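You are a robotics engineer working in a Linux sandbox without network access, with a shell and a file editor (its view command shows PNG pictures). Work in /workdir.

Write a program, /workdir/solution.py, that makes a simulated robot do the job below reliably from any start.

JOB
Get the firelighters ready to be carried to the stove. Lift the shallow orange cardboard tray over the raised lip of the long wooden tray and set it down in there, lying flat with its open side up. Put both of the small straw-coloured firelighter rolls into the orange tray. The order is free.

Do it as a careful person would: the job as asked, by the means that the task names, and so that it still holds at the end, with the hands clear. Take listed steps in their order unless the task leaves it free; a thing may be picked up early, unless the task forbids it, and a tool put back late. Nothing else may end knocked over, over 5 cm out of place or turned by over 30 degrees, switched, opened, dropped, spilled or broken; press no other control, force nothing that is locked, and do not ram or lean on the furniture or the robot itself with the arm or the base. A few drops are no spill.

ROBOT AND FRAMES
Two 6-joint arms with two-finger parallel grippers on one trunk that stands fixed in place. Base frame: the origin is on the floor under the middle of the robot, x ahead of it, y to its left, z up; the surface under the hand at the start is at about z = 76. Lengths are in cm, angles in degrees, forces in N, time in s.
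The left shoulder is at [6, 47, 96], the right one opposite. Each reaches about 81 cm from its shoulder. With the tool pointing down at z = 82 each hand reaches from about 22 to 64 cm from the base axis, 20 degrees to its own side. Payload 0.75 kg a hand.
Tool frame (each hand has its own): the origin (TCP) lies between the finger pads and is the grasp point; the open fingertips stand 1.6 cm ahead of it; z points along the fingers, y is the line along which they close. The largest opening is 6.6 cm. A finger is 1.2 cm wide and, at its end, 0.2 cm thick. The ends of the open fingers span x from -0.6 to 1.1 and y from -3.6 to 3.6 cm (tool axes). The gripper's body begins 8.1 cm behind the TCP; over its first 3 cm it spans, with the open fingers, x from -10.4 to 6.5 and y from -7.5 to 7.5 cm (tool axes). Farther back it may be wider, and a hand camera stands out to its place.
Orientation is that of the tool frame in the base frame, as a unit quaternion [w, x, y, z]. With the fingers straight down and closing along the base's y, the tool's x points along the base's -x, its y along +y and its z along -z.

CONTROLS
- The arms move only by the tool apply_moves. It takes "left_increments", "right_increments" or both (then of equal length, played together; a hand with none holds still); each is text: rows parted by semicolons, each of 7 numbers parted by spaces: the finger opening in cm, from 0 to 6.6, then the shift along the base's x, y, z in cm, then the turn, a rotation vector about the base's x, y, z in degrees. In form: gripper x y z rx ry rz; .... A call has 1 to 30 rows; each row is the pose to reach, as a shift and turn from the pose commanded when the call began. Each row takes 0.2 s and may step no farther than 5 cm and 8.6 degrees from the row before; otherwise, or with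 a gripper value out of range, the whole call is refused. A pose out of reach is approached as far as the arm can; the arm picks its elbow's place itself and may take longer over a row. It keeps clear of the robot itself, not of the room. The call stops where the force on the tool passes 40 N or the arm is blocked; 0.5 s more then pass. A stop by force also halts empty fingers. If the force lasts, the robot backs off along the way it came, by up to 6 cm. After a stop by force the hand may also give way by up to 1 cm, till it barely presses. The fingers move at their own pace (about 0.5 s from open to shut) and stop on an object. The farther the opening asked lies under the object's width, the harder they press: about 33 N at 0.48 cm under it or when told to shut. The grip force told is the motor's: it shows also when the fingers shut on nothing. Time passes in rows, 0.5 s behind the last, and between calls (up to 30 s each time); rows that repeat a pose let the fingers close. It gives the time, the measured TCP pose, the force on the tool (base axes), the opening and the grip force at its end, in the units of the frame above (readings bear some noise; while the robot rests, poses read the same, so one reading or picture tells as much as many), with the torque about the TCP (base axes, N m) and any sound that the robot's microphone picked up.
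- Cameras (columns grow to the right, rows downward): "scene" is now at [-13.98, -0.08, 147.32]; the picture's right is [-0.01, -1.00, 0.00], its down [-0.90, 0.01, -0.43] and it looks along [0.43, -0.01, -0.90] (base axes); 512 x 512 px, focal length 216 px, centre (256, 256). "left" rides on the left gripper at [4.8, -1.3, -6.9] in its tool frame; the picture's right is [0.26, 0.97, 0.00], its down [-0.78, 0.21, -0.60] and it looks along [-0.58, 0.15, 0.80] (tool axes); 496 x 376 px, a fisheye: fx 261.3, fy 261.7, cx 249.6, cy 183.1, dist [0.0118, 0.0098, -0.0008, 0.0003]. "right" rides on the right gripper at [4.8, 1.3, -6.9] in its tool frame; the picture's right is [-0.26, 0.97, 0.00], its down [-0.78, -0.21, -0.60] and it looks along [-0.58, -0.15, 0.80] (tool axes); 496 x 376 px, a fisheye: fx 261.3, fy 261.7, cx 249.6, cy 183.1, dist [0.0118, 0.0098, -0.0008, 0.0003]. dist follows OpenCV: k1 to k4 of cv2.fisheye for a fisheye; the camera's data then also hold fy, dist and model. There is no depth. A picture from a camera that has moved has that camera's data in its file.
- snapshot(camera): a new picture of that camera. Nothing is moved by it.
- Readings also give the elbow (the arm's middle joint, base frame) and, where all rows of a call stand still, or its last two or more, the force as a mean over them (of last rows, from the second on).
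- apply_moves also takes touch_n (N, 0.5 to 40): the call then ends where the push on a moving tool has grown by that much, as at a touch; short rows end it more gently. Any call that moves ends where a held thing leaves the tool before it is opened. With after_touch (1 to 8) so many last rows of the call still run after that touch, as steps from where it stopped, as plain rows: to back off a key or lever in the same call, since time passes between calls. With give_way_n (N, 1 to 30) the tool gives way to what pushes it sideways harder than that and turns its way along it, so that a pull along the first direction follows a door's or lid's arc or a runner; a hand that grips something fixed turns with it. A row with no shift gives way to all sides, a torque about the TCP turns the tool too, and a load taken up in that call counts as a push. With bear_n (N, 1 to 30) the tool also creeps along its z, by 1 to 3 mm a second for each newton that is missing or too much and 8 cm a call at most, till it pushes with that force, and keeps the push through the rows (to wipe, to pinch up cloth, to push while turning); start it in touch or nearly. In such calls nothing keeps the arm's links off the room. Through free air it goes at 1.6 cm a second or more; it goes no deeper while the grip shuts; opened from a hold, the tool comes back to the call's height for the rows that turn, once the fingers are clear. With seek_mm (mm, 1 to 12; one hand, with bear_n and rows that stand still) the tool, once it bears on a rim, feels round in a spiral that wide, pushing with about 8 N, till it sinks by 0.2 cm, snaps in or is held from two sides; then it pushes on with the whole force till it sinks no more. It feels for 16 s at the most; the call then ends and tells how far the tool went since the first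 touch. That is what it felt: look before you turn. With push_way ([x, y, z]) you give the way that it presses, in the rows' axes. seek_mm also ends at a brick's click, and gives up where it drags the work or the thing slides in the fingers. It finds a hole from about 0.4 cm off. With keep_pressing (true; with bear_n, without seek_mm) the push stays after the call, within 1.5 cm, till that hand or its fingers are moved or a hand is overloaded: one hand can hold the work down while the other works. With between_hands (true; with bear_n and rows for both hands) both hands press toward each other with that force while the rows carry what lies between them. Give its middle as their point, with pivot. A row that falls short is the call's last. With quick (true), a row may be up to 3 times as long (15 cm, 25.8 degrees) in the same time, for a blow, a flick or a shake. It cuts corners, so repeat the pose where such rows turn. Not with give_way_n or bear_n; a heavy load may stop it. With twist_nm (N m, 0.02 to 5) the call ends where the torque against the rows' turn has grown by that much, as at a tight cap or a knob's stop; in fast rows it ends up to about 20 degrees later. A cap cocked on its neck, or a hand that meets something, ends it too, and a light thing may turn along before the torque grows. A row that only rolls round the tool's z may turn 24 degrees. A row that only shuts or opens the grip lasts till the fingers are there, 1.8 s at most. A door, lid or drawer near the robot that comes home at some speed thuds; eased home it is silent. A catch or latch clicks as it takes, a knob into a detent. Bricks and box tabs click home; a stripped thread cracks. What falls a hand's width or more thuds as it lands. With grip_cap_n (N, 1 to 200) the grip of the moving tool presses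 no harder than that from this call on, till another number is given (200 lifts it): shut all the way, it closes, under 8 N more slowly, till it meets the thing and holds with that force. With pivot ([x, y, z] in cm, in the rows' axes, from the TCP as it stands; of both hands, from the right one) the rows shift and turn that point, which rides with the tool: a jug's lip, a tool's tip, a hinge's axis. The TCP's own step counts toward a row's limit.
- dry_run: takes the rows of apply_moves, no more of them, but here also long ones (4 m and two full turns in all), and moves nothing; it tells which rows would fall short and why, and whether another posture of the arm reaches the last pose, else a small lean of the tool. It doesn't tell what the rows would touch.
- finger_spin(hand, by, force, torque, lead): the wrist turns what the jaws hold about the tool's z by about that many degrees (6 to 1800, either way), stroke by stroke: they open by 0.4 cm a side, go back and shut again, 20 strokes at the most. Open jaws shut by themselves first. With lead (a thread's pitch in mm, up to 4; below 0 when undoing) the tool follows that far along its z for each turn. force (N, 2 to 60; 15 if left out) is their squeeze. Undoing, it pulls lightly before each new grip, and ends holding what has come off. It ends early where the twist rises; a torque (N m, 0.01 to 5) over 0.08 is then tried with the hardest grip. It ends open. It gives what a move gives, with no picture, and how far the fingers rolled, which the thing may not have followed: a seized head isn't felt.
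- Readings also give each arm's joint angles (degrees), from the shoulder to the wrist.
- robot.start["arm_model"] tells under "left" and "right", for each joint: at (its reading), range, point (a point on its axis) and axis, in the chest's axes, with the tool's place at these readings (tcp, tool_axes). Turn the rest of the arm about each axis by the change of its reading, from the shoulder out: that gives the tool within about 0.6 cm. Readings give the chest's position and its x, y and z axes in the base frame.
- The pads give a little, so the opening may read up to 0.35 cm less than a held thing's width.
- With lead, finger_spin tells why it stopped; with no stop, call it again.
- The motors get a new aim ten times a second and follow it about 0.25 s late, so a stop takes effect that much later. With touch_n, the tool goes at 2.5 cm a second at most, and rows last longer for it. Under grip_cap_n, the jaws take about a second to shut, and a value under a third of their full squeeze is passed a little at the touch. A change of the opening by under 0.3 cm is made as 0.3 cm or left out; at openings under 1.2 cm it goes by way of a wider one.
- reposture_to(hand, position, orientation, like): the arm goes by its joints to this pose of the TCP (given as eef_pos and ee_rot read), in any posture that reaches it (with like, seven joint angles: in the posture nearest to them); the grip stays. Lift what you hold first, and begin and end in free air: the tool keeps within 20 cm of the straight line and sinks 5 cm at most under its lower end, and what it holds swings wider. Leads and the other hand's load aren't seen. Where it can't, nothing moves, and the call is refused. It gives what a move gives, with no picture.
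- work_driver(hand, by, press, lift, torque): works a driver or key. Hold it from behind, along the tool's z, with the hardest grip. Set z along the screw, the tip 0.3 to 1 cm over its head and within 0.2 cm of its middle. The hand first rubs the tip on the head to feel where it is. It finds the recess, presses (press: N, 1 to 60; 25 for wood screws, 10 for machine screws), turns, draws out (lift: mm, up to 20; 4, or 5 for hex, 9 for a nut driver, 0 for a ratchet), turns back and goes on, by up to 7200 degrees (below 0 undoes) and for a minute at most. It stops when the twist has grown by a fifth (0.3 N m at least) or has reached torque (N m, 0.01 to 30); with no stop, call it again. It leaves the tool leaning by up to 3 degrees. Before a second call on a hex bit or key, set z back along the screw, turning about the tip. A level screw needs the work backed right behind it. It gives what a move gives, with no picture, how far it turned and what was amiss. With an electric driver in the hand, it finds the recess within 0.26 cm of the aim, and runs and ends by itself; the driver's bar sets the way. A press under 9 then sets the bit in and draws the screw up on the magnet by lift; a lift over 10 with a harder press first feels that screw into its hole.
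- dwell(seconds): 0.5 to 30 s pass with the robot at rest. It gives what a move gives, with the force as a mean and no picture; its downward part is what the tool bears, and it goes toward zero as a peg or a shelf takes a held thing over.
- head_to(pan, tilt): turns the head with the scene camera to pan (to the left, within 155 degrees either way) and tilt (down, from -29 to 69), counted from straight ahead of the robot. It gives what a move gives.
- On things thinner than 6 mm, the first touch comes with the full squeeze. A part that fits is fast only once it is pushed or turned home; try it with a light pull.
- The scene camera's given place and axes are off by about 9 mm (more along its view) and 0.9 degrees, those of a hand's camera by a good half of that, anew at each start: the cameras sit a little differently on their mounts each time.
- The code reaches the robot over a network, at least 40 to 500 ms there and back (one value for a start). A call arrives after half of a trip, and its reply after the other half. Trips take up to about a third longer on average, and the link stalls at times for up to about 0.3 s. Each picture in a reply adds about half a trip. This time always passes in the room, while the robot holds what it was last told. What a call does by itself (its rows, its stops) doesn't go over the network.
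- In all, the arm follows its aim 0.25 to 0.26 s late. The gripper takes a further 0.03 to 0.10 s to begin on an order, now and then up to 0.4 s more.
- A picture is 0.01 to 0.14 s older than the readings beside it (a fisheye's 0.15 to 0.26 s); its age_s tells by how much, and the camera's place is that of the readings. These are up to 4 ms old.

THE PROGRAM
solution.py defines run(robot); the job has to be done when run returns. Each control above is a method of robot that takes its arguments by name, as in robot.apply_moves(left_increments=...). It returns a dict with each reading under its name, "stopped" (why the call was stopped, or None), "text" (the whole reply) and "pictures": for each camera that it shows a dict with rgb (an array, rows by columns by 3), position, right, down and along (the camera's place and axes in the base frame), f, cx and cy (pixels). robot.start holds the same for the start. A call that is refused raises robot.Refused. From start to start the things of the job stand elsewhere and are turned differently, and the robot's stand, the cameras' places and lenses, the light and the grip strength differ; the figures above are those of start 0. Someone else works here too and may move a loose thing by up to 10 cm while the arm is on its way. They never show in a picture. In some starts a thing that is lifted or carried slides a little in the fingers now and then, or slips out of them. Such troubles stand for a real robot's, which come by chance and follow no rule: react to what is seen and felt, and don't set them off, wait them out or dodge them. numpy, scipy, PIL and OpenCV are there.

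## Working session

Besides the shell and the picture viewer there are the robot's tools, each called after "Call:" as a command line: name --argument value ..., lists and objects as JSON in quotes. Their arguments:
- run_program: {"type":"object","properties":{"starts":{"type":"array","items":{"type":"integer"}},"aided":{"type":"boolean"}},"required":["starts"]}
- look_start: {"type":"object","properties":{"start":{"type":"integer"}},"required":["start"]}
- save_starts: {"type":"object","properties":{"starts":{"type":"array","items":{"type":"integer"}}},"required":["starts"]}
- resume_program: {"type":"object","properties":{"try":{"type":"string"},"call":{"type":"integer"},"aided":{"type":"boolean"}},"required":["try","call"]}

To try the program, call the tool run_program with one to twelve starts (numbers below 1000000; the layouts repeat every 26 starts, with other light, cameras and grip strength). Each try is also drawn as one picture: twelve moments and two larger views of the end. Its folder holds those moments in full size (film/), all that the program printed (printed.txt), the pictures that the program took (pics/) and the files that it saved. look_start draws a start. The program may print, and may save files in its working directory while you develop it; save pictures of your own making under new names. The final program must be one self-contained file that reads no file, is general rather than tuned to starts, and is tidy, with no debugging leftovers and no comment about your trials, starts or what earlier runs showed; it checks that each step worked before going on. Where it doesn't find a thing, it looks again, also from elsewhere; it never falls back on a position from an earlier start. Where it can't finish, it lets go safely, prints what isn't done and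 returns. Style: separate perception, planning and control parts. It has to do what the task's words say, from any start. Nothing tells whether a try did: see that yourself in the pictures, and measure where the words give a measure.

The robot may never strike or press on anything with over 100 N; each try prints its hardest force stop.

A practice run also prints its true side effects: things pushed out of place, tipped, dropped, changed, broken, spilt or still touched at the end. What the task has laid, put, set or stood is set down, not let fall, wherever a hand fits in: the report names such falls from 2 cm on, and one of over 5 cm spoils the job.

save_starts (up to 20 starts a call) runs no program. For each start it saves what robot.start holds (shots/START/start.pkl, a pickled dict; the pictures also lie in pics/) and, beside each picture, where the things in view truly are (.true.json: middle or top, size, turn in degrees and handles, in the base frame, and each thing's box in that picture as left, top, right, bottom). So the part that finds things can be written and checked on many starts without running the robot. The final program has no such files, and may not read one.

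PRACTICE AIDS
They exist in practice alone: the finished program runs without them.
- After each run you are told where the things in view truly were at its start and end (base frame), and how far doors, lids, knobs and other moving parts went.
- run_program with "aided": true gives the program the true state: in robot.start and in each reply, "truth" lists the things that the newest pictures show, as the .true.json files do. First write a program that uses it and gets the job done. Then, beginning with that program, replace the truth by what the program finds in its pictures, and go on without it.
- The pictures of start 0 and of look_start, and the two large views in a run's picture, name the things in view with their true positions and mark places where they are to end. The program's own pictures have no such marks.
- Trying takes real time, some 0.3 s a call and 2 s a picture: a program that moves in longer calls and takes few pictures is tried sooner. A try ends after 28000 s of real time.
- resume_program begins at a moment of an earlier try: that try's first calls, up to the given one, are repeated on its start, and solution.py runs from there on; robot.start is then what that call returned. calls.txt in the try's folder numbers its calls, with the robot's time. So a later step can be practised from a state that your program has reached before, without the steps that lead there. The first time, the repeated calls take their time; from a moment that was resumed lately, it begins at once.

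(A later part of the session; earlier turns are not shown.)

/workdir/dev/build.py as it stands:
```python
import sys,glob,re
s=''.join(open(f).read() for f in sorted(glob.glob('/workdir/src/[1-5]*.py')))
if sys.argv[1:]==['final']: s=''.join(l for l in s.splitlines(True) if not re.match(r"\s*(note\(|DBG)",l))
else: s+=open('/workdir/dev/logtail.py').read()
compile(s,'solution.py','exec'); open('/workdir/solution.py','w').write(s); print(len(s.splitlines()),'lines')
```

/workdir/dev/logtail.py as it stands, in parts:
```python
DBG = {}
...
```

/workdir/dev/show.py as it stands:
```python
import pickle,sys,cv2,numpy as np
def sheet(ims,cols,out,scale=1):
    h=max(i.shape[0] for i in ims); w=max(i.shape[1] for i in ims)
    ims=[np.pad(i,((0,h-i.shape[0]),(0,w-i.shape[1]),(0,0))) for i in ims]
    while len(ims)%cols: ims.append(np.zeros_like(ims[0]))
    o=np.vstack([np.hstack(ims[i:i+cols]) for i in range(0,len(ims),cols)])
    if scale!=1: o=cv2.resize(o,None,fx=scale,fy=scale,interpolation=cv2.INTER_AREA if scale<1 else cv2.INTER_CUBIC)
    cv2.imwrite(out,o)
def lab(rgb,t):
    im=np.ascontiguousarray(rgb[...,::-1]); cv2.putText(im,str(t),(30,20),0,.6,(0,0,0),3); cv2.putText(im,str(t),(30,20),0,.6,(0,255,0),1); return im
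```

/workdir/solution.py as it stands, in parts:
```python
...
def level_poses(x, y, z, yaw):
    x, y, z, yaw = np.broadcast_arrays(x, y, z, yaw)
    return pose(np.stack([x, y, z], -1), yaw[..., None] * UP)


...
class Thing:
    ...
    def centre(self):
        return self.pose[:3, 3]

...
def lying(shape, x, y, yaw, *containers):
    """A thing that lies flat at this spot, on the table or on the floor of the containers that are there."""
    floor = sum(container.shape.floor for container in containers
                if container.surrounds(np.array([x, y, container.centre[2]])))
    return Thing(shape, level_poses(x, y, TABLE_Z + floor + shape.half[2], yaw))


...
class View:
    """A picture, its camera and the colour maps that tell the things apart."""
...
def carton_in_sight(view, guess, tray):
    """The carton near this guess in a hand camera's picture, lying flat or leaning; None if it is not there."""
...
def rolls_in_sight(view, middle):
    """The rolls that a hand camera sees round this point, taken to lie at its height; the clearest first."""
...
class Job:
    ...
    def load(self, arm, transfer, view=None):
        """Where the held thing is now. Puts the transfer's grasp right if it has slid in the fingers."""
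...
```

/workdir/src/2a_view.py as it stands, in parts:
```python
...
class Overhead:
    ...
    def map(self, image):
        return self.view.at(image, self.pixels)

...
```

Call:
run_program --starts '[44,45,46,47,48,49,50,51,52,53,54,55]'

```text
start 44: the program ran to its end; ended at 110 s after 67 calls; force stops 0; side effects: none; picture: runs/016_start44/film.png
truly, at the start (base frame, cm): firelighter carton middle [45.2, -7.2, 77.0], turned -104.0 degrees; kindling tray middle [50.8, 20.9, 78.5], turned -99.0 degrees; firelighter middle [29.9, -1.3, 77.3], turned -82.0 degrees; firelighter middle [34.1, 15.7, 77.3], turned -70.0 degrees; battery tester middle [59.0, 45.0, 77.3], turned -90.0 degrees; rechargeable battery middle [66.0, 37.0, 76.7], turned -180.0 degrees; slide viewer switch middle [71.9, 7.5, 84.9], turned to -0.0 degrees (shut 0.0, open 24.0); photo slide middle [55.0, -8.5, 76.1], turned -90.0 degrees; photo slide middle [55.0, -15.0, 76.1], turned -89.0 degrees; rechargeable battery middle [70.0, 37.0, 76.7], turned -180.0 degrees; slide viewer middle [69.3, 5.0, 80.2], turned 90.0 degrees; money jar lid middle [64.9, -27.0, 89.8], turned to -0.0 degrees (shut 0.0, open 110.0)
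truly, at the end (base frame, cm): firelighter carton middle [49.7, 21.2, 77.8], turned -102.0 degrees; kindling tray middle [50.8, 20.9, 78.5], turned -99.0 degrees; firelighter middle [48.9, 18.0, 78.5], turned -12.0 degrees; firelighter middle [50.1, 23.6, 78.5], turned -12.0 degrees; tin of metal polish middle [36.0, -54.0, 77.1], turned -90.0 degrees; felt polishing block middle [37.0, -67.0, 78.9], turned -90.0 degrees; coin middle [53.6, -43.2, 76.1], turned -30.0 degrees; coin middle [54.0, -36.0, 76.1], turned -30.0 degrees; coin middle [54.6, -39.6, 76.1], turned -30.0 degrees; battery tester button middle [57.0, 43.0, 78.4], slid to -0.0 (shut 0.0, open 0.2); coin middle [58.0, -36.0, 76.1], turned -30.0 degrees; music box lid middle [57.9, -58.0, 83.5], turned to -0.0 degrees (shut 0.0, open 95.0); coin middle [57.9, -43.2, 76.1], turned -30.0 degrees; battery tester middle [59.0, 45.0, 77.3], turned -90.0 degrees; coin middle [58.8, -39.6, 76.1], turned -30.0 degrees; money jar lid middle [64.9, -27.0, 89.8], turned to -0.0 degrees (shut 0.0, open 110.0)
truly, parts that move: slide viewer switch turns from 0 (shut) to 24 (open) degrees: -0 at the start, -0 to -0 on the way, -0 at the end; money jar lid turns from 0 (shut) to 110 (open) degrees: -0 at the start, -0 to -0 on the way, -0 at the end; music box lid turns from 0 (shut) to 95 (open) degrees: -0 at the start, -0 to -0 on the way, -0 at the end; money jar zero button slides from 0 (shut) to 2 (open) mm: -0 at the start, -0 to -0 on the way, -0 at the end; battery tester button slides from 0 (shut) to 2 (open) mm: -0 at the start, -0 to -0 on the way, -0 at the end; lighter trigger slides from 0 (shut) to 4 (open) mm: -0 at the start, -0 to -0 on the way, -0 at the end
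Done: the orange tray lies in the wooden tray with both rolls in it.

start 45: the program ran to its end; ended at 224 s after 138 calls; force stops 0; side effects: none; picture: runs/016_start45/film.png
truly, at the start (base frame, cm): firelighter carton middle [55.0, 0.8, 77.0], turned -40.0 degrees; kindling tray middle [46.7, 21.8, 78.5], turned -177.0 degrees; firelighter middle [41.7, -15.7, 77.3], turned -179.0 degrees; firelighter middle [43.3, 2.2, 77.3], turned -90.0 degrees; battery tester button middle [67.0, 33.0, 78.4], slid to -0.0 (shut 0.0, open 0.2); battery tester middle [69.0, 35.0, 77.3], turned -90.0 degrees
truly, at the end (base frame, cm): firelighter carton middle [46.0, 22.4, 77.8], turned -174.0 degrees; kindling tray middle [46.7, 21.8, 78.5], turned -177.0 degrees; firelighter middle [42.9, 22.1, 78.5], turned -84.0 degrees; firelighter middle [48.2, 22.7, 78.5], turned -83.0 degrees; tin of metal polish middle [46.0, -64.0, 77.1], turned -90.0 degrees
truly, parts that move: battery tester button slides from 0 (shut) to 2 (open) mm: -0 at the start, -0 to -0 on the way, -0 at the end; money jar lid turns from 0 (shut) to 110 (open) degrees: -0 at the start, -0 to -0 on the way, -0 at the end; slide viewer switch turns from 0 (shut) to 24 (open) degrees: -0 at the start, -0 to -0 on the way, -0 at the end
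Looking again: the orange tray needs another grasp
Looking again: the orange tray is not where it was expected
Done: the orange tray lies in the wooden tray with both rolls in it.

start 46: the program ran to its end; ended at 285 s after 137 calls; force stops 0; side effects: none; picture: runs/016_start46/film.png
truly, at the start (base frame, cm): firelighter carton middle [46.2, -15.5, 77.0], turned 84.0 degrees; kindling tray middle [45.6, 15.5, 78.5], turned 13.0 degrees; firelighter middle [33.7, -13.0, 77.3], turned 15.0 degrees; firelighter middle [28.4, -1.6, 77.3], turned -126.0 degrees; photo slide middle [55.0, -18.5, 76.1], turned -90.0 degrees; photo slide middle [55.0, -25.0, 76.1], turned -89.0 degrees; photo slide middle [62.0, -18.5, 76.1], turned -92.0 degrees; money jar lid middle [64.9, -37.0, 89.8], turned to -0.0 degrees (shut 0.0, open 110.0); photo slide middle [62.0, -25.0, 76.1], turned -87.0 degrees; money jar zero button middle [68.0, -37.0, 90.9], slid to -0.0 (shut 0.0, open 0.2); counting money jar middle [65.5, -37.0, 83.0], turned -90.0 degrees; battery tester button middle [57.0, 33.0, 78.4], slid to -0.0 (shut 0.0, open 0.2); slide viewer middle [69.3, -5.0, 80.2], turned 90.0 degrees; slide viewer switch middle [71.9, -2.5, 84.9], turned to -0.0 degrees (shut 0.0, open 24.0); battery tester middle [59.0, 35.0, 77.3], turned -90.0 degrees; rechargeable battery middle [66.0, 27.0, 76.7], turned -180.0 degrees
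truly, at the end (base frame, cm): firelighter carton middle [43.9, 16.6, 77.8], turned 11.0 degrees; kindling tray middle [45.6, 15.5, 78.5], turned 13.0 degrees; firelighter middle [40.8, 16.0, 78.5], turned 100.0 degrees; firelighter middle [46.6, 16.8, 78.5], turned -79.0 degrees; tin of metal polish middle [36.0, -64.0, 77.1], turned -90.0 degrees; coin middle [54.0, -46.0, 76.1], turned -30.0 degrees; battery tester button middle [57.0, 33.0, 78.4], slid to -0.0 (shut 0.0, open 0.2); coin middle [54.6, -49.6, 76.1], turned -30.0 degrees; coin middle [53.6, -53.2, 76.1], turned -30.0 degrees; money jar lid middle [64.9, -37.0, 89.8], turned to -0.0 degrees (shut 0.0, open 110.0); lantern crank middle [38.0, 71.1, 79.4], turned to 0.0 degrees (shut 0.0, open 360.0); photo slide middle [55.0, -25.0, 76.1], turned -89.0 degrees; battery tester middle [59.0, 35.0, 77.3], turned -90.0 degrees; coin middle [58.1, -46.0, 76.1], turned -30.0 degrees
truly, parts that move: money jar lid turns from 0 (shut) to 110 (open) degrees: -0 at the start, -0 to -0 on the way, -0 at the end; money jar zero button slides from 0 (shut) to 2 (open) mm: -0 at the start, -0 to -0 on the way, -0 at the end; battery tester button slides from 0 (shut) to 2 (open) mm: -0 at the start, -0 to -0 on the way, -0 at the end; slide viewer switch turns from 0 (shut) to 24 (open) degrees: -0 at the start, -0 to -0 on the way, -0 at the end; lantern crank turns from 0 (shut) to 360 (open) degrees: 0 at the start, 0 to 0 on the way, 0 at the end
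Looking again: the orange tray is not where it was expected
Done: the orange tray lies in the wooden tray with both rolls in it.

start 47: the program ran to its end; ended at 115 s after 67 calls; force stops 0; side effects: none; picture: runs/016_start47/film.png
truly, at the start (base frame, cm): firelighter carton middle [38.8, -10.9, 77.0], turned -1.0 degrees; kindling tray middle [43.0, 14.0, 78.5], turned 90.0 degrees; firelighter middle [25.5, 3.8, 77.3], turned 13.0 degrees; firelighter middle [30.6, 14.1, 77.3], turned -97.0 degrees; photo slide middle [50.0, -18.5, 76.1], turned -90.0 degrees; photo slide middle [50.0, -25.0, 76.1], turned -89.0 degrees; photo slide middle [57.0, -18.5, 76.1], turned -92.0 degrees; money jar lid middle [59.9, -37.0, 89.8], turned to -0.0 degrees (shut 0.0, open 110.0); photo slide middle [57.0, -25.0, 76.1], turned -87.0 degrees; battery tester button middle [52.0, 33.0, 78.4], slid to -0.0 (shut 0.0, open 0.2); money jar zero button middle [63.0, -37.0, 90.9], slid to -0.0 (shut 0.0, open 0.2); slide viewer switch middle [66.9, -2.5, 84.9], turned to -0.0 degrees (shut 0.0, open 24.0); slide viewer middle [64.3, -5.0, 80.2], turned 90.0 degrees; counting money jar middle [60.5, -37.0, 83.0], turned -90.0 degrees; battery tester middle [54.0, 35.0, 77.3], turned -90.0 degrees; rechargeable battery middle [61.0, 27.0, 76.7], turned 180.0 degrees
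truly, at the end (base frame, cm): firelighter carton middle [43.1, 14.8, 77.8], turned 92.0 degrees; kindling tray middle [43.0, 14.0, 78.5], turned 90.0 degrees; firelighter middle [42.9, 12.1, 78.5], turned -177.0 degrees; firelighter middle [43.0, 18.5, 78.5], turned 2.0 degrees; tin of metal polish middle [31.0, -64.0, 77.1], turned -90.0 degrees; coin middle [49.0, -46.0, 76.1], turned -30.0 degrees; money jar lid middle [59.9, -37.0, 89.8], turned to -0.0 degrees (shut 0.0, open 110.0); coin middle [49.5, -49.6, 76.1], turned -30.0 degrees; coin middle [48.5, -53.2, 76.1], turned -30.0 degrees; photo slide middle [50.0, -25.0, 76.1], turned -89.0 degrees; battery tester middle [54.0, 35.0, 77.3], turned -90.0 degrees; coin middle [53.0, -46.0, 76.1], turned -30.0 degrees; money jar zero button middle [63.0, -37.0, 90.9], slid to -0.0 (shut 0.0, open 0.2); coin middle [53.8, -49.6, 76.1], turned -30.0 degrees; counting money jar middle [60.5, -37.0, 83.0], turned -90.0 degrees; lantern crank middle [33.0, 71.0, 79.4], turned to 0.0 degrees (shut 0.0, open 360.0)
truly, parts that move: money jar lid turns from 0 (shut) to 110 (open) degrees: -0 at the start, -0 to -0 on the way, -0 at the end; battery tester button slides from 0 (shut) to 2 (open) mm: -0 at the start, -0 to -0 on the way, -0 at the end; money jar zero button slides from 0 (shut) to 2 (open) mm: -0 at the start, -0 to -0 on the way, -0 at the end; slide viewer switch turns from 0 (shut) to 24 (open) degrees: -0 at the start, -0 to -0 on the way, -0 at the end; lantern crank turns from 0 (shut) to 360 (open) degrees: 0 at the start, 0 to 0 on the way, 0 at the end; nutcracker lever turns from 0 (shut) to 61 (open) degrees: -0 at the start, -0 to -0 on the way, -0 at the end; lighter trigger slides from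 0 (shut) to 4 (open) mm: -0 at the start, -0 to -0 on the way, -0 at the end
Done: the orange tray lies in the wooden tray with both rolls in it.

start 48: the program ran to its end; ended at 112 s after 65 calls; force stops 0; side effects: none; picture: runs/016_start48/film.png
truly, at the start (base frame, cm): firelighter carton middle [37.2, -11.4, 77.0], turned -166.0 degrees; kindling tray middle [48.5, 17.4, 78.5], turned 94.0 degrees; firelighter middle [35.4, -1.8, 77.3], turned 13.0 degrees; firelighter middle [25.8, 9.4, 77.3], turned 176.0 degrees; photo slide middle [50.0, -20.0, 76.1], turned -89.0 degrees; photo slide middle [50.0, -13.5, 76.1], turned -90.0 degrees; money jar lid middle [59.9, -32.0, 89.8], turned to -0.0 degrees (shut 0.0, open 110.0); money jar zero button middle [63.0, -32.0, 90.9], slid to -0.0 (shut 0.0, open 0.2); photo slide middle [57.0, -20.0, 76.1], turned -87.0 degrees; photo slide middle [57.0, -13.5, 76.1], turned -92.0 degrees; counting money jar middle [60.5, -32.0, 83.0], turned -90.0 degrees; coin middle [49.0, -41.0, 76.1], turned -30.0 degrees; coin middle [53.0, -41.0, 76.1], turned -30.0 degrees; coin middle [49.5, -44.6, 76.1], turned -30.0 degrees; coin middle [57.1, -41.0, 76.1], turned -30.0 degrees; slide viewer middle [64.3, 0.0, 80.2], turned 90.0 degrees
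truly, at the end (base frame, cm): firelighter carton middle [47.2, 19.6, 77.8], turned -82.0 degrees; kindling tray middle [48.5, 17.4, 78.5], turned 94.0 degrees; firelighter middle [47.5, 16.9, 78.5], turned 8.0 degrees; firelighter middle [46.7, 22.8, 78.5], turned 7.0 degrees; tin of metal polish middle [31.0, -59.0, 77.1], turned -90.0 degrees; coin middle [49.0, -41.0, 76.1], turned -30.0 degrees; battery tester button middle [52.0, 38.0, 78.4], slid to -0.0 (shut 0.0, open 0.2); coin middle [49.5, -44.6, 76.1], turned -30.0 degrees; coin middle [48.5, -48.2, 76.1], turned -30.0 degrees; money jar lid middle [59.9, -32.0, 89.8], turned to -0.0 degrees (shut 0.0, open 110.0); battery tester middle [54.0, 40.0, 77.3], turned -90.0 degrees; coin middle [53.0, -41.0, 76.1], turned -30.0 degrees; coin middle [53.8, -44.6, 76.1], turned -30.0 degrees; coin middle [52.9, -48.2, 76.1], turned -30.0 degrees; money jar zero button middle [63.0, -32.0, 90.9], slid to -0.0 (shut 0.0, open 0.2); photo slide middle [50.0, -20.0, 76.1], turned -89.0 degrees
truly, parts that move: money jar lid turns from 0 (shut) to 110 (open) degrees: -0 at the start, -0 to -0 on the way, -0 at the end; money jar zero button slides from 0 (shut) to 2 (open) mm: -0 at the start, -0 to -0 on the way, -0 at the end; music box lid turns from 0 (shut) to 95 (open) degrees: -0 at the start, -0 to -0 on the way, -0 at the end; battery tester button slides from 0 (shut) to 2 (open) mm: -0 at the start, -0 to -0 on the way, -0 at the end; slide viewer switch turns from 0 (shut) to 24 (open) degrees: -0 at the start, -0 to -0 on the way, -0 at the end
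Done: the orange tray lies in the wooden tray with both rolls in it.

start 49: the program ran to its end; ended at 132 s after 70 calls; force stops 0; side effects: none; picture: runs/016_start49/film.png
truly, at the start (base frame, cm): firelighter carton middle [47.2, -14.6, 77.0], turned -1.0 degrees; kindling tray middle [43.0, 9.0, 78.5], turned 90.0 degrees; firelighter middle [27.7, -4.4, 77.3], turned 46.0 degrees; firelighter middle [31.1, 10.6, 77.3], turned -63.0 degrees; photo slide middle [50.0, -23.5, 76.1], turned -90.0 degrees; photo slide middle [50.0, -30.0, 76.1], turned -89.0 degrees; battery tester button middle [52.0, 28.0, 78.4], slid to -0.0 (shut 0.0, open 0.2); photo slide middle [57.0, -23.5, 76.1], turned -92.0 degrees; battery tester middle [54.0, 30.0, 77.3], turned -90.0 degrees; photo slide middle [57.0, -30.0, 76.1], turned -87.0 degrees; slide viewer switch middle [66.9, -7.5, 84.9], turned to -0.0 degrees (shut 0.0, open 24.0); money jar lid middle [59.9, -42.0, 89.8], turned to -0.0 degrees (shut 0.0, open 110.0); slide viewer middle [64.3, -10.0, 80.2], turned 90.0 degrees; rechargeable battery middle [61.0, 22.0, 76.7], turned 180.0 degrees; rechargeable battery middle [65.0, 22.0, 76.7], turned 180.0 degrees; counting money jar middle [60.5, -42.0, 83.0], turned -90.0 degrees
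truly, at the end (base frame, cm): firelighter carton middle [42.1, 6.7, 77.8], turned 89.0 degrees; kindling tray middle [43.0, 9.0, 78.5], turned 90.0 degrees; firelighter middle [41.7, 10.1, 78.5], turned 179.0 degrees; firelighter middle [42.2, 3.6, 78.5], turned 179.0 degrees; money jar lid middle [59.9, -42.0, 89.8], turned to -0.0 degrees (shut 0.0, open 110.0); photo slide middle [50.0, -30.0, 76.1], turned -89.0 degrees; lantern crank middle [33.0, 66.0, 79.4], turned to 0.0 degrees (shut 0.0, open 360.0); coin middle [49.0, -51.0, 76.1], turned -30.0 degrees; photo slide middle [50.0, -23.5, 76.1], turned -90.0 degrees; coin middle [49.5, -54.6, 76.1], turned -30.0 degrees; nutcracker lever middle [55.0, 61.3, 92.8], turned to -0.0 degrees (shut 0.0, open 61.0); battery tester middle [54.0, 30.0, 77.3], turned -90.0 degrees; money jar zero button middle [63.0, -42.0, 90.9], slid to -0.0 (shut 0.0, open 0.2); tin of metal polish middle [31.0, -69.0, 77.1], turned -90.0 degrees; coin middle [48.5, -58.2, 76.1], turned -30.0 degrees; coin middle [53.0, -51.0, 76.1], turned -30.0 degrees
truly, parts that move: battery tester button slides from 0 (shut) to 2 (open) mm: -0 at the start, -0 to -0 on the way, -0 at the end; slide viewer switch turns from 0 (shut) to 24 (open) degrees: -0 at the start, -0 to -0 on the way, -0 at the end; money jar lid turns from 0 (shut) to 110 (open) degrees: -0 at the start, -0 to -0 on the way, -0 at the end; lantern crank turns from 0 (shut) to 360 (open) degrees: 0 at the start, 0 to 0 on the way, 0 at the end; nutcracker lever turns from 0 (shut) to 61 (open) degrees: -0 at the start, -0 to -0 on the way, -0 at the end; lantern switch turns from 0 (shut) to 24 (open) degrees: -0 at the start, -0 to -0 on the way, -0 at the end;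 money jar zero button slides from 0 (shut) to 2 (open) mm: -0 at the start, -0 to -0 on the way, -0 at the end
Done: the orange tray lies in the wooden tray with both rolls in it.

start 50: the program ran to its end; ended at 111 s after 64 calls; force stops 0; side effects: none; picture: runs/016_start50/film.png
truly, at the start (base frame, cm): firelighter carton middle [47.5, -12.8, 77.0], turned 75.0 degrees; kindling tray middle [49.4, 19.8, 78.5], turned 175.0 degrees; firelighter middle [40.4, -0.3, 77.3], turned -72.0 degrees; firelighter middle [42.4, 6.9, 77.3], turned 169.0 degrees; photo slide middle [65.0, -18.5, 76.1], turned -90.0 degrees; photo slide middle [65.0, -25.0, 76.1], turned -89.0 degrees
truly, at the end (base frame, cm): firelighter carton middle [48.7, 20.0, 77.8], turned -5.0 degrees; kindling tray middle [49.4, 19.8, 78.5], turned 175.0 degrees; firelighter middle [51.7, 20.0, 78.5], turned -95.0 degrees; firelighter middle [45.6, 20.7, 78.5], turned 85.0 degrees; tin of metal polish middle [46.0, -64.0, 77.1], turned -90.0 degrees
truly, parts that move: slide viewer switch turns from 0 (shut) to 24 (open) degrees: -0 at the start, -0 to -0 on the way, -0 at the end; battery tester button slides from 0 (shut) to 2 (open) mm: -0 at the start, -0 to -0 on the way, -0 at the end; money jar lid turns from 0 (shut) to 110 (open) degrees: -0 at the start, -0 to -0 on the way, -0 at the end; money jar zero button slides from 0 (shut) to 2 (open) mm: -0 at the start, -0 to -0 on the way, -0 at the end; lighter trigger slides from 0 (shut) to 4 (open) mm: -0 at the start, -0 to -0 on the way, -0 at the end
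Done: the orange tray lies in the wooden tray with both rolls in it.

start 51: the program ran to its end; ended at 383 s after 230 calls; force stops 0; side effects: none; picture: runs/016_start51/film.png
truly, at the start (base frame, cm): firelighter carton middle [40.8, -14.5, 77.0], turned -51.0 degrees; kindling tray middle [49.1, 12.1, 78.5], turned -102.0 degrees; firelighter middle [29.3, -8.5, 77.3], turned -97.0 degrees; firelighter middle [29.1, 0.8, 77.3], turned 99.0 degrees; money jar lid middle [64.9, -37.0, 89.8], turned to -0.0 degrees (shut 0.0, open 110.0); photo slide middle [55.0, -25.0, 76.1], turned -89.0 degrees; money jar zero button middle [68.0, -37.0, 90.9], slid to -0.0 (shut 0.0, open 0.2); photo slide middle [55.0, -18.5, 76.1], turned -90.0 degrees; counting money jar middle [65.5, -37.0, 83.0], turned -90.0 degrees; photo slide middle [62.0, -25.0, 76.1], turned -87.0 degrees; coin middle [54.0, -46.0, 76.1], turned -30.0 degrees; photo slide middle [62.0, -18.5, 76.1], turned -92.0 degrees; coin middle [58.0, -46.0, 76.1], turned -30.0 degrees; coin middle [54.5, -49.6, 76.1], turned -30.0 degrees; coin middle [62.1, -46.0, 76.1], turned -30.0 degrees; coin middle [58.8, -49.6, 76.1], turned -30.0 degrees
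truly, at the end (base frame, cm): firelighter carton middle [48.1, 12.6, 77.8], turned -105.0 degrees; kindling tray middle [49.1, 12.1, 78.5], turned -102.0 degrees; firelighter middle [49.7, 15.0, 81.0], turned -15.0 degrees; firelighter middle [48.3, 15.5, 78.5], turned 166.0 degrees; tin of metal polish middle [36.0, -64.0, 77.1], turned -90.0 degrees; coin middle [54.0, -46.0, 76.1], turned -30.0 degrees; coin middle [54.5, -49.6, 76.1], turned -30.0 degrees; coin middle [53.5, -53.2, 76.1], turned -30.0 degrees; money jar lid middle [64.9, -37.0, 89.8], turned to -0.0 degrees (shut 0.0, open 110.0); photo slide middle [55.0, -25.0, 76.1], turned -89.0 degrees; coin middle [58.0, -46.0, 76.1], turned -30.0 degrees; battery tester middle [59.0, 35.0, 77.3], turned -90.0 degrees
truly, parts that move: money jar lid turns from 0 (shut) to 110 (open) degrees: -0 at the start, -0 to -0 on the way, -0 at the end; money jar zero button slides from 0 (shut) to 2 (open) mm: -0 at the start, -0 to -0 on the way, -0 at the end; lantern crank turns from 0 (shut) to 360 (open) degrees: 0 at the start, 0 to 0 on the way, 0 at the end; slide viewer switch turns from 0 (shut) to 24 (open) degrees: -0 at the start, -0 to -0 on the way, -0 at the end; lighter trigger slides from 0 (shut) to 4 (open) mm: -0 at the start, -0 to -0 on the way, -0 at the end; battery tester button slides from 0 (shut) to 2 (open) mm: -0 at the start, -0 to -0 on the way, -0 at the end
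Looking again: the firelighter roll is not where it was expected
Looking again: the firelighter roll needs another grasp
Not done: 2 of the rolls not in the orange tray

start 52: the program ran to its end; ended at 149 s after 89 calls; force stops 0; side effects: none; picture: runs/016_start52/film.png
truly, at the start (base frame, cm): firelighter carton middle [37.9, -13.1, 77.0], turned 138.0 degrees; kindling tray middle [43.9, 15.3, 78.5], turned 73.0 degrees; firelighter middle [25.7, -3.2, 77.3], turned -114.0 degrees; firelighter middle [27.4, 7.5, 77.3], turned 10.0 degrees; photo slide middle [50.0, -13.5, 76.1], turned -90.0 degrees; photo slide middle [50.0, -20.0, 76.1], turned -89.0 degrees; money jar lid middle [59.9, -32.0, 89.8], turned to -0.0 degrees (shut 0.0, open 110.0); photo slide middle [57.0, -13.5, 76.1], turned -92.0 degrees; money jar zero button middle [63.0, -32.0, 90.9], slid to -0.0 (shut 0.0, open 0.2); photo slide middle [57.0, -20.0, 76.1], turned -87.0 degrees; slide viewer switch middle [66.9, 2.5, 84.9], turned to -0.0 degrees (shut 0.0, open 24.0); battery tester button middle [52.0, 38.0, 78.4], slid to -0.0 (shut 0.0, open 0.2); counting money jar middle [60.5, -32.0, 83.0], turned -90.0 degrees; slide viewer middle [64.3, 0.0, 80.2], turned 90.0 degrees; rechargeable battery middle [61.0, 32.0, 76.7], turned -180.0 degrees; battery tester middle [54.0, 40.0, 77.3], turned -90.0 degrees
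truly, at the end (base frame, cm): firelighter carton middle [43.2, 15.9, 77.8], turned 73.0 degrees; kindling tray middle [43.9, 15.3, 78.5], turned 73.0 degrees; firelighter middle [41.9, 13.6, 78.5], turned -17.0 degrees; firelighter middle [43.4, 19.0, 78.5], turned 164.0 degrees; tin of metal polish middle [31.0, -59.0, 77.1], turned -90.0 degrees; battery tester button middle [52.0, 38.0, 78.4], slid to -0.0 (shut 0.0, open 0.2); coin middle [49.0, -41.0, 76.1], turned -30.0 degrees; coin middle [49.6, -44.6, 76.1], turned -30.0 degrees; coin middle [48.6, -48.2, 76.1], turned -30.0 degrees; money jar lid middle [59.9, -32.0, 89.8], turned to -0.0 degrees (shut 0.0, open 110.0); battery tester middle [54.0, 40.0, 77.3], turned -90.0 degrees; coin middle [53.0, -41.0, 76.1], turned -30.0 degrees; coin middle [53.8, -44.6, 76.1], turned -30.0 degrees; coin middle [52.9, -48.2, 76.1], turned -30.0 degrees; money jar zero button middle [63.0, -32.0, 90.9], slid to -0.0 (shut 0.0, open 0.2); photo slide middle [50.0, -20.0, 76.1], turned -89.0 degrees
truly, parts that move: money jar lid turns from 0 (shut) to 110 (open) degrees: -0 at the start, -0 to -0 on the way, -0 at the end; money jar zero button slides from 0 (shut) to 2 (open) mm: -0 at the start, -0 to -0 on the way, -0 at the end; slide viewer switch turns from 0 (shut) to 24 (open) degrees: -0 at the start, -0 to -0 on the way, -0 at the end; battery tester button slides from 0 (shut) to 2 (open) mm: -0 at the start, -0 to -0 on the way, -0 at the end; music box lid turns from 0 (shut) to 95 (open) degrees: -0 at the start, -0 to -0 on the way, -0 at the end; lighter trigger slides from 0 (shut) to 4 (open) mm: -0 at the start, -0 to -0 on the way, -0 at the end
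Done: the orange tray lies in the wooden tray with both rolls in it.

start 53: the program ran to its end; ended at 126 s after 72 calls; force stops 0; side effects: none; picture: runs/016_start53/film.png
truly, at the start (base frame, cm): firelighter carton middle [43.0, -5.0, 77.0], turned -180.0 degrees; kindling tray middle [45.0, 17.0, 78.5], turned 84.0 degrees; firelighter middle [31.7, -9.9, 77.3], turned 110.0 degrees; firelighter middle [29.5, 9.3, 77.3], turned -144.0 degrees; photo slide middle [50.0, -13.5, 76.1], turned -90.0 degrees; photo slide middle [50.0, -20.0, 76.1], turned -89.0 degrees; rechargeable battery middle [61.0, 32.0, 76.7], turned 180.0 degrees; battery tester middle [54.0, 40.0, 77.3], turned -90.0 degrees; money jar lid middle [59.9, -32.0, 89.8], turned to -0.0 degrees (shut 0.0, open 110.0); slide viewer middle [64.3, 0.0, 80.2], turned 90.0 degrees; photo slide middle [57.0, -13.5, 76.1], turned -92.0 degrees; photo slide middle [57.0, -20.0, 76.1], turned -87.0 degrees; rechargeable battery middle [65.0, 32.0, 76.7], turned 180.0 degrees; money jar zero button middle [63.0, -32.0, 90.9], slid to -0.0 (shut 0.0, open 0.2); counting money jar middle [60.5, -32.0, 83.0], turned -90.0 degrees; coin middle [48.5, -48.2, 76.1], turned -30.0 degrees
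truly, at the end (base frame, cm): firelighter carton middle [46.8, 16.5, 77.8], turned -98.0 degrees; kindling tray middle [48.0, 16.3, 78.5], turned 84.0 degrees; firelighter middle [46.3, 13.9, 78.5], turned 171.0 degrees; firelighter middle [47.3, 19.6, 78.5], turned -9.0 degrees; tin of metal polish middle [31.0, -59.0, 77.1], turned -90.0 degrees; battery tester button middle [52.0, 38.0, 78.4], slid to -0.0 (shut 0.0, open 0.2); coin middle [49.0, -41.0, 76.1], turned -30.0 degrees; coin middle [49.5, -44.6, 76.1], turned -30.0 degrees; coin middle [48.5, -48.2, 76.1], turned -30.0 degrees; money jar lid middle [59.9, -32.0, 89.8], turned to -0.0 degrees (shut 0.0, open 110.0); battery tester middle [54.0, 40.0, 77.3], turned -90.0 degrees; coin middle [53.0, -41.0, 76.1], turned -30.0 degrees; coin middle [53.8, -44.6, 76.1], turned -30.0 degrees; coin middle [52.9, -48.2, 76.1], turned -30.0 degrees; money jar zero button middle [63.0, -32.0, 90.9], slid to -0.0 (shut 0.0, open 0.2); photo slide middle [50.0, -20.0, 76.1], turned -89.0 degrees
truly, parts that move: money jar lid turns from 0 (shut) to 110 (open) degrees: -0 at the start, -0 to -0 on the way, -0 at the end; money jar zero button slides from 0 (shut) to 2 (open) mm: -0 at the start, -0 to -0 on the way, -0 at the end; music box lid turns from 0 (shut) to 95 (open) degrees: -0 at the start, -0 to -0 on the way, -0 at the end; battery tester button slides from 0 (shut) to 2 (open) mm: -0 at the start, -0 to -0 on the way, -0 at the end
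Done: the orange tray lies in the wooden tray with both rolls in it.

start 54: the program ran to its end; ended at 147 s after 92 calls; force stops 0; side effects: none; picture: runs/016_start54/film.png
truly, at the start (base frame, cm): firelighter carton middle [40.0, -15.2, 77.0], turned -84.0 degrees; kindling tray middle [49.2, 12.3, 78.5], turned 91.0 degrees; firelighter middle [29.7, 2.9, 77.3], turned -152.0 degrees; firelighter middle [36.6, 15.2, 77.3], turned -89.0 degrees; battery tester button middle [57.0, 33.0, 78.4], slid to -0.0 (shut 0.0, open 0.2); battery tester middle [59.0, 35.0, 77.3], turned -90.0 degrees; rechargeable battery middle [66.0, 27.0, 76.7], turned 180.0 degrees; photo slide middle [55.0, -18.5, 76.1], turned -90.0 degrees; photo slide middle [55.0, -25.0, 76.1], turned -89.0 degrees; rechargeable battery middle [70.0, 27.0, 76.7], turned 180.0 degrees; money jar lid middle [64.9, -37.0, 89.8], turned to -0.0 degrees (shut 0.0, open 110.0); photo slide middle [62.0, -18.5, 76.1], turned -92.0 degrees; slide viewer switch middle [71.9, -2.5, 84.9], turned to -0.0 degrees (shut 0.0, open 24.0); photo slide middle [62.0, -25.0, 76.1], turned -87.0 degrees; money jar zero button middle [68.0, -37.0, 90.9], slid to -0.0 (shut 0.0, open 0.2); slide viewer middle [69.3, -5.0, 80.2], turned 90.0 degrees
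truly, at the end (base frame, cm): firelighter carton middle [49.3, 12.1, 77.8], turned -92.0 degrees; kindling tray middle [49.2, 12.3, 78.5], turned 91.0 degrees; firelighter middle [49.0, 14.9, 78.5], turned -2.0 degrees; firelighter middle [48.5, 9.0, 78.5], turned 176.0 degrees; tin of metal polish middle [36.0, -64.0, 77.1], turned -90.0 degrees; coin middle [54.0, -46.0, 76.1], turned -30.0 degrees; coin middle [54.5, -49.6, 76.1], turned -30.0 degrees; lantern crank middle [38.0, 71.0, 79.4], turned to 0.0 degrees (shut 0.0, open 360.0); coin middle [53.5, -53.2, 76.1], turned -30.0 degrees; money jar lid middle [64.9, -37.0, 89.8], turned to -0.0 degrees (shut 0.0, open 110.0); photo slide middle [55.0, -25.0, 76.1], turned -89.0 degrees; battery tester middle [59.0, 35.0, 77.3], turned -90.0 degrees; coin middle [58.0, -46.0, 76.1], turned -30.0 degrees
truly, parts that move: battery tester button slides from 0 (shut) to 2 (open) mm: -0 at the start, -0 to -0 on the way, -0 at the end; money jar lid turns from 0 (shut) to 110 (open) degrees: -0 at the start, -0 to -0 on the way, -0 at the end; slide viewer switch turns from 0 (shut) to 24 (open) degrees: -0 at the start, -0 to -0 on the way, -0 at the end; money jar zero button slides from 0 (shut) to 2 (open) mm: -0 at the start, -0 to -0 on the way, -0 at the end; lantern crank turns from 0 (shut) to 360 (open) degrees: 0 at the start, 0 to 0 on the way, 0 at the end; lighter trigger slides from 0 (shut) to 4 (open) mm: -0 at the start, -0 to -0 on the way, -0 at the end
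Done: the orange tray lies in the wooden tray with both rolls in it.

start 55: the program ran to its end; ended at 155 s after 84 calls; force stops 0; side effects: none; picture: runs/016_start55/film.png
truly, at the start (base frame, cm): firelighter carton middle [43.0, -15.0, 77.0], turned -180.0 degrees; kindling tray middle [44.1, 7.2, 78.5], turned -100.0 degrees; firelighter middle [30.0, -8.3, 77.3], turned 113.0 degrees; firelighter middle [23.8, 11.2, 77.3], turned 157.0 degrees; photo slide middle [50.0, -23.5, 76.1], turned -90.0 degrees; photo slide middle [50.0, -30.0, 76.1], turned -89.0 degrees; photo slide middle [57.0, -23.5, 76.1], turned -92.0 degrees; money jar lid middle [59.9, -42.0, 89.8], turned to -0.0 degrees (shut 0.0, open 110.0); photo slide middle [57.0, -30.0, 76.1], turned -87.0 degrees; money jar zero button middle [63.0, -42.0, 90.9], slid to -0.0 (shut 0.0, open 0.2); counting money jar middle [60.5, -42.0, 83.0], turned -90.0 degrees; slide viewer switch middle [66.9, -7.5, 84.9], turned to -0.0 degrees (shut 0.0, open 24.0); slide viewer middle [64.3, -10.0, 80.2], turned 90.0 degrees; battery tester button middle [52.0, 28.0, 78.4], slid to -0.0 (shut 0.0, open 0.2); teaspoon middle [75.0, -29.7, 76.3], turned -82.0 degrees; battery tester middle [54.0, 30.0, 77.3], turned -90.0 degrees
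truly, at the end (base frame, cm): firelighter carton middle [42.4, 3.3, 77.8], turned 77.0 degrees; kindling tray middle [44.1, 7.2, 78.5], turned -100.0 degrees; firelighter middle [42.8, 0.1, 78.5], turned -13.0 degrees; firelighter middle [42.7, 6.0, 78.5], turned -14.0 degrees; lantern crank middle [33.0, 66.1, 79.4], turned to 0.0 degrees (shut 0.0, open 360.0); photo slide middle [50.0, -30.0, 76.1], turned -89.0 degrees; money jar lid middle [59.9, -42.0, 89.8], turned to -0.0 degrees (shut 0.0, open 110.0); coin middle [49.0, -51.0, 76.1], turned -30.0 degrees; photo slide middle [50.0, -23.5, 76.1], turned -90.0 degrees; wind-up lantern middle [33.0, 73.0, 86.9], turned -90.0 degrees; battery tester middle [54.0, 30.0, 77.3], turned -90.0 degrees; coin middle [49.6, -54.6, 76.1], turned -30.0 degrees; money jar zero button middle [63.0, -42.0, 90.9], slid to -0.0 (shut 0.0, open 0.2); tin of metal polish middle [31.0, -69.0, 77.1], turned -90.0 degrees; coin middle [53.1, -51.0, 76.1], turned -30.0 degrees; coin middle [48.6, -58.2, 76.1], turned -30.0 degrees
truly, parts that move: money jar lid turns from 0 (shut) to 110 (open) degrees: -0 at the start, -0 to -0 on the way, -0 at the end; money jar zero button slides from 0 (shut) to 2 (open) mm: -0 at the start, -0 to -0 on the way, -0 at the end; slide viewer switch turns from 0 (shut) to 24 (open) degrees: -0 at the start, -0 to -0 on the way, -0 at the end; battery tester button slides from 0 (shut) to 2 (open) mm: -0 at the start, -0 to -0 on the way, -0 at the end; lantern crank turns from 0 (shut) to 360 (open) degrees: 0 at the start, 0 to 0 on the way, 0 at the end; nutcracker lever turns from 0 (shut) to 61 (open) degrees: -0 at the start, -0 to -0 on the way, -0 at the end; lantern switch turns from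 0 (shut) to 24 (open) degrees: -0 at the start, -0 to -0 on the way, -0 at the end
Looking again: the firelighter roll needs another grasp
Looking again: the firelighter roll is not where it was expected
Done: the orange tray lies in the wooden tray with both rolls in it.
```

View /workdir/runs/016_start51/film.png

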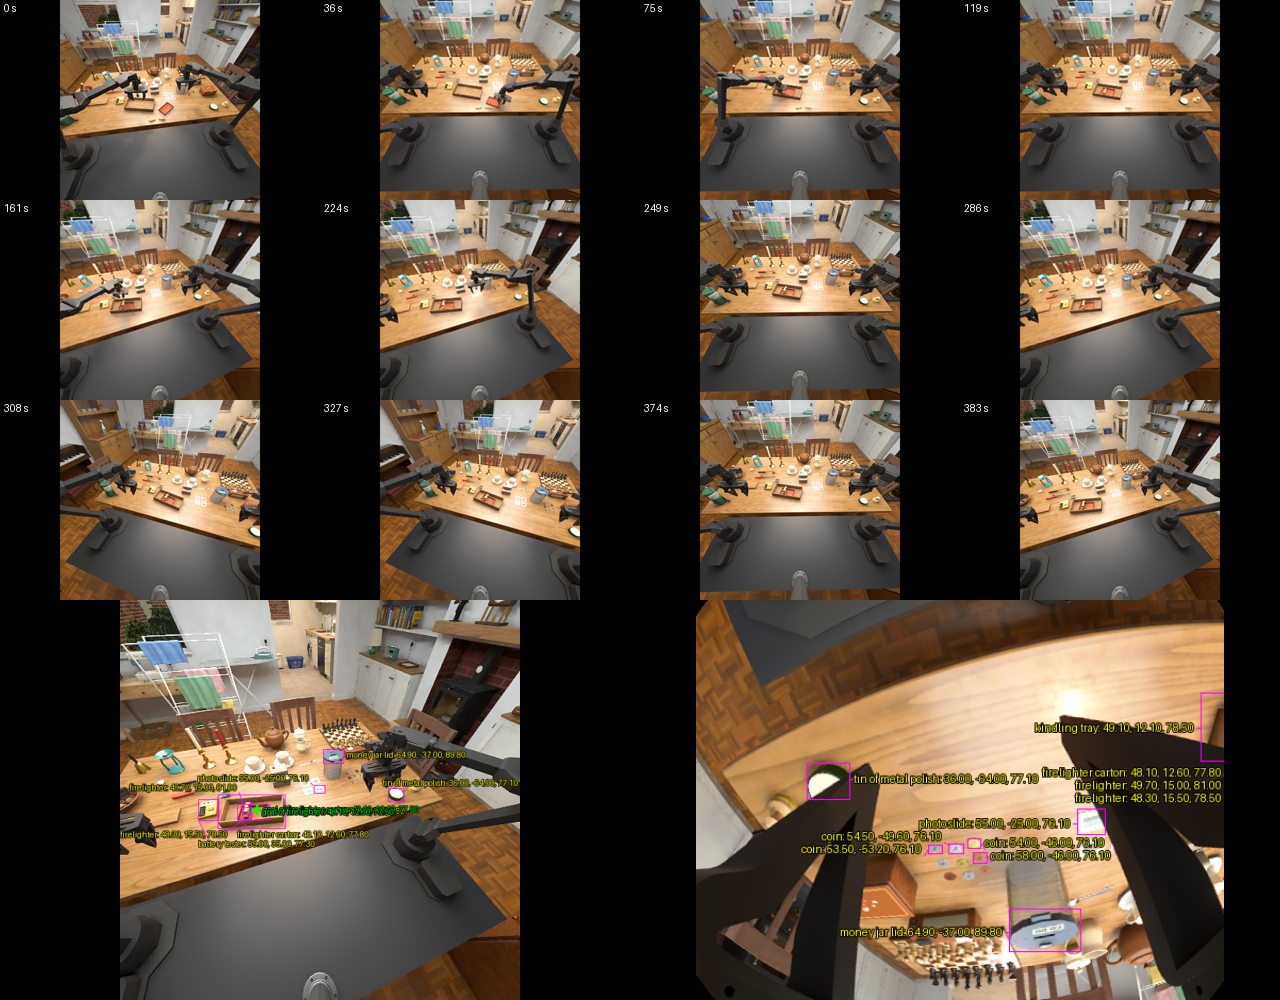

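```bash
cd /workdir && ls runs/016_start51 runs/016_start51/pics | head -30; ls runs/016_start51/pics | wc -l; head -c 1500 runs/016_start51/calls.txt; cat dev/logs.py
```

```text
runs/016_start51:
calls.txt
film
film.png
pics
printed.txt
solution.py

runs/016_start51/pics:
000_left.json
000_left.png
000_right.json
000_right.png
000_scene.json
000_scene.png
005_scene.json
005_scene.png
008_right.json
008_right.png
010_right.json
010_right.png
015_right.json
015_right.png
018_right.json
018_right.png
019_scene.json
019_scene.png
021_right.json
021_right.png
022_scene.json
186
1 2.8 s apply_moves
2 5.1 s apply_moves
3 6.4 s head_to
4 6.6 s snapshot
5 13.4 s apply_moves
6 13.6 s snapshot
7 16.0 s apply_moves
8 16.2 s snapshot
9 18.7 s apply_moves
10 21.8 s apply_moves
11 23.7 s apply_moves
12 23.8 s snapshot
13 26.7 s apply_moves
14 26.9 s snapshot
15 27.2 s snapshot
16 30.1 s apply_moves
17 30.3 s snapshot
18 30.6 s snapshot
19 33.7 s apply_moves
20 33.9 s snapshot
21 35.9 s apply_moves
22 38.2 s apply_moves
23 40.7 s apply_moves
24 40.9 s snapshot
25 46.7 s apply_moves
26 46.9 s snapshot
27 49.5 s apply_moves
28 49.7 s snapshot
29 51.4 s apply_moves
30 52.9 s apply_moves
31 54.8 s apply_moves
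32 56.3 s apply_moves
33 59.4 s apply_moves
34 61.8 s apply_moves
35 62.0 s snapshot
36 65.6 s apply_moves
37 65.8 s snapshot
38 66.1 s snapshot
39 69.1 s apply_moves
40 69.3 s snapshot
41 69.6 s snapshot
42 74.0 s apply_moves
43 75.5 s apply_moves
44 75.6 s snapshot
45 76.9 s apply_moves
46 79.2 s apply_moves
47 80.7 s apply_moves
48 80.8 s snapshot
49 84.4 s apply_moves
50 84.6 s snapshot
51 90.0 s apply_moves
52 90.2 s snapshot
53 92.8 s apply_moves
54 92.9 s snapshot
55 95.5 s apply_moves
56 98.8 s apply_moves
57 100.9 s apply_moves
58 104.0 s apply_moves
59 104.2 s snapshot
60 106.6 s apply_moves
61 106.8 s snapshot
62 109.3 s apply_moves
63 110.2 s apply_moves
64 112.5 s apply_moves
65 114.0 s apply_moves
66 114.2 s snapshot
67 115.9 s apply_moves
68 119.2 s apply_moves
69 119.4 s snapshot
70 121.7 s head_to
71 121.8 s snapshot
72 124.4 s head_to
73 124import pickle,cv2,numpy as np,glob
def load(path):
    L=pickle.load(open(path if path.endswith('.pkl') else path+'/log.pkl','rb')); out=[]
    for e in L:
        if len(e)==3: e=(*e,'')
        for c,p in e[2].get('pictures',{}).items():
            if p['rgb'].ndim<3: p['rgb']=cv2.imdecode(p['rgb'],1)
        out.append(e)
    return out
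def shots(L):
    """(index, cam, picture, last readings, truth, tag)"""
    rd=L[0][2]
    for i,(n,k,o,tag) in enumerate(L):
        if 'left_eef_pos' in o: rd=o
        for c,p in o.get('pictures',{}).items(): yield i,c,p,rd,o.get('truth'),tag
```

```bash
cd /workdir && cat > dev/raw.py <<'E'
"""sheet of the pictures that a run's program took: RUN a b"""
import sys,glob,os; sys.path.insert(0,'/workdir/dev')
from show import *
import cv2
r=glob.glob(f'/workdir/runs/*{sys.argv[1]}')[-1]; a,b=map(int,sys.argv[2:4]); cams=sys.argv[4:] or ['left','right']
ims=[]
for f in sorted(glob.glob(r+'/pics/*.png')):
    i,c=os.path.basename(f)[:-4].split('_')
    if a<=int(i)<=b and c in cams:
        im=cv2.imread(f)[...,::-1].copy()
        ims.append(lab(im if c!='scene' else cv2.resize(im[110:298,132:380],(496,376),interpolation=cv2.INTER_CUBIC),f'{i}{c[0]}'))
sheet(ims,4,'/workdir/v/a.png',.75)
E
python dev/raw.py 016_start51 52 112; sed -n 60,125p runs/016_start51/calls.txt | awk '{printf "%s:%s ",$1,substr($4,1,4)}'
```

```text
60:appl 61:snap 62:appl 63:appl 64:appl 65:appl 66:snap 67:appl 68:appl 69:snap 70:head 71:snap 72:head 73:snap 74:head 75:snap 76:appl 77:snap 78:appl 79:snap 80:appl 81:appl 82:appl 83:appl 84:snap 85:appl 86:snap 87:appl 88:snap 89:appl 90:appl 91:appl 92:appl 93:appl 94:snap 95:appl 96:appl 97:head 98:snap 99:head 100:snap 101:head 102:snap 103:head 104:snap 105:appl 106:snap 107:appl 108:appl 109:snap 110:appl 111:appl 112:snap 113:appl 114:appl 115:snap 116:appl 117:appl 118:snap 119:appl 120:appl 121:snap 122:appl 123:appl 124:snap 125:appl 
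```

View /workdir/v/a.png

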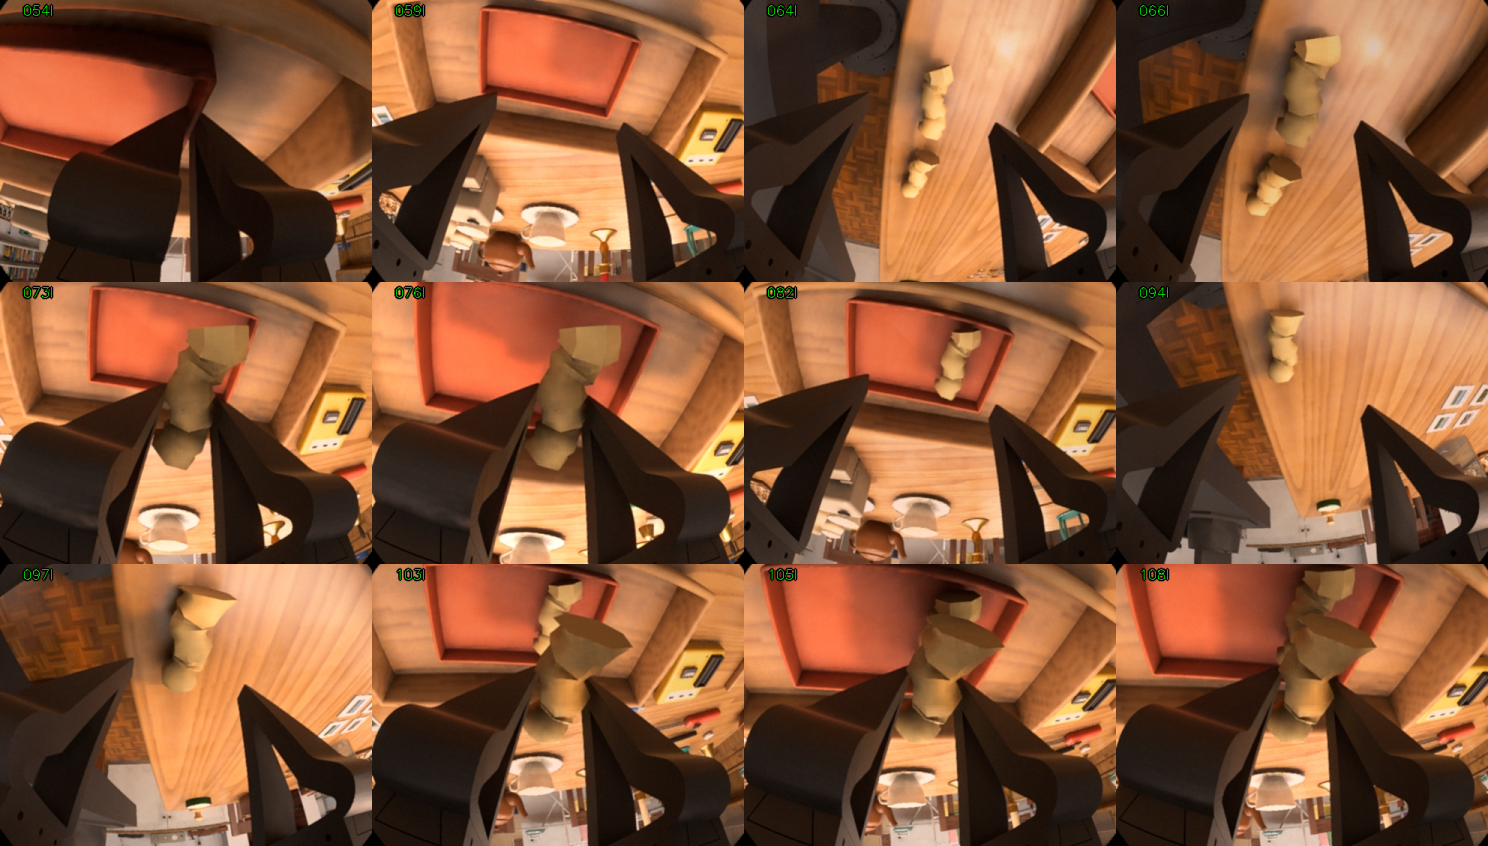

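```bash
cd /workdir && python dev/build.py && cp solution.py /tmp/soldev.py && python dev/build.py final && cat runs/016_start51/pics/082_left.json; cat > /tmp/t.py <<'E'
import sys,json,cv2,numpy as np; sys.path.insert(0,'/tmp'); sys.path.insert(0,'/workdir/dev')
import soldev as S
np.set_printoptions(precision=2,suppress=True,linewidth=200)
import glob
for f in sorted(glob.glob('/workdir/runs/016_start51/pics/*left.png')):
    i=int(f.split('/')[-1][:3])
    if i not in (82,) : continue
    p=json.load(open(f[:-3]+'json')); p={k:(np.array(v) if isinstance(v,list) else v) for k,v in p.items()}
    p['rgb']=cv2.imread(f)[...,::-1].copy()
    v=S.View(p)
    tray=S.Thing(S.TRAY,S.level_poses(49.1,12.1,78.5,-102))
    c=S.carton_in_sight(v,S.lying(S.CARTON,48.1,12.6,-105,tray),tray); print(c.centre,c.yaw,c.tilt)
    S.DBG.clear()
    r=S.rolls_in_sight(v,np.array([*c.centre[:2],78.4]))
    print([(x.centre,x.yaw) for x in r])
    for q,f in S.DBG.get('f',[]): print(q,f)
E
python /tmp/t.py
```

```text
1819 lines
1751 lines
{"position": [41.17, 14.33, 94.43], "right": [0.0007, 0.9963, -0.0857], "down": [0.7366, 0.0574, 0.6739], "along": [0.6763, -0.0637, -0.7338], "f": 261.3, "cx": 249.6, "cy": 183.1, "fy": 261.7, "dist": [0.0118, 0.0098, -0.0008, 0.0003], "model": "fisheye", "age_s": 0.198}[48.57 12.08 78.28] -101.80340466268433 1.57234420181497
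[]
[49.12 15.05] [0.29 0.26 7.33 2.21 0.29 1.   1.  ]
[54.09 19.4 ] [0.   0.08 4.71 2.47 0.   0.78 0.34]
```

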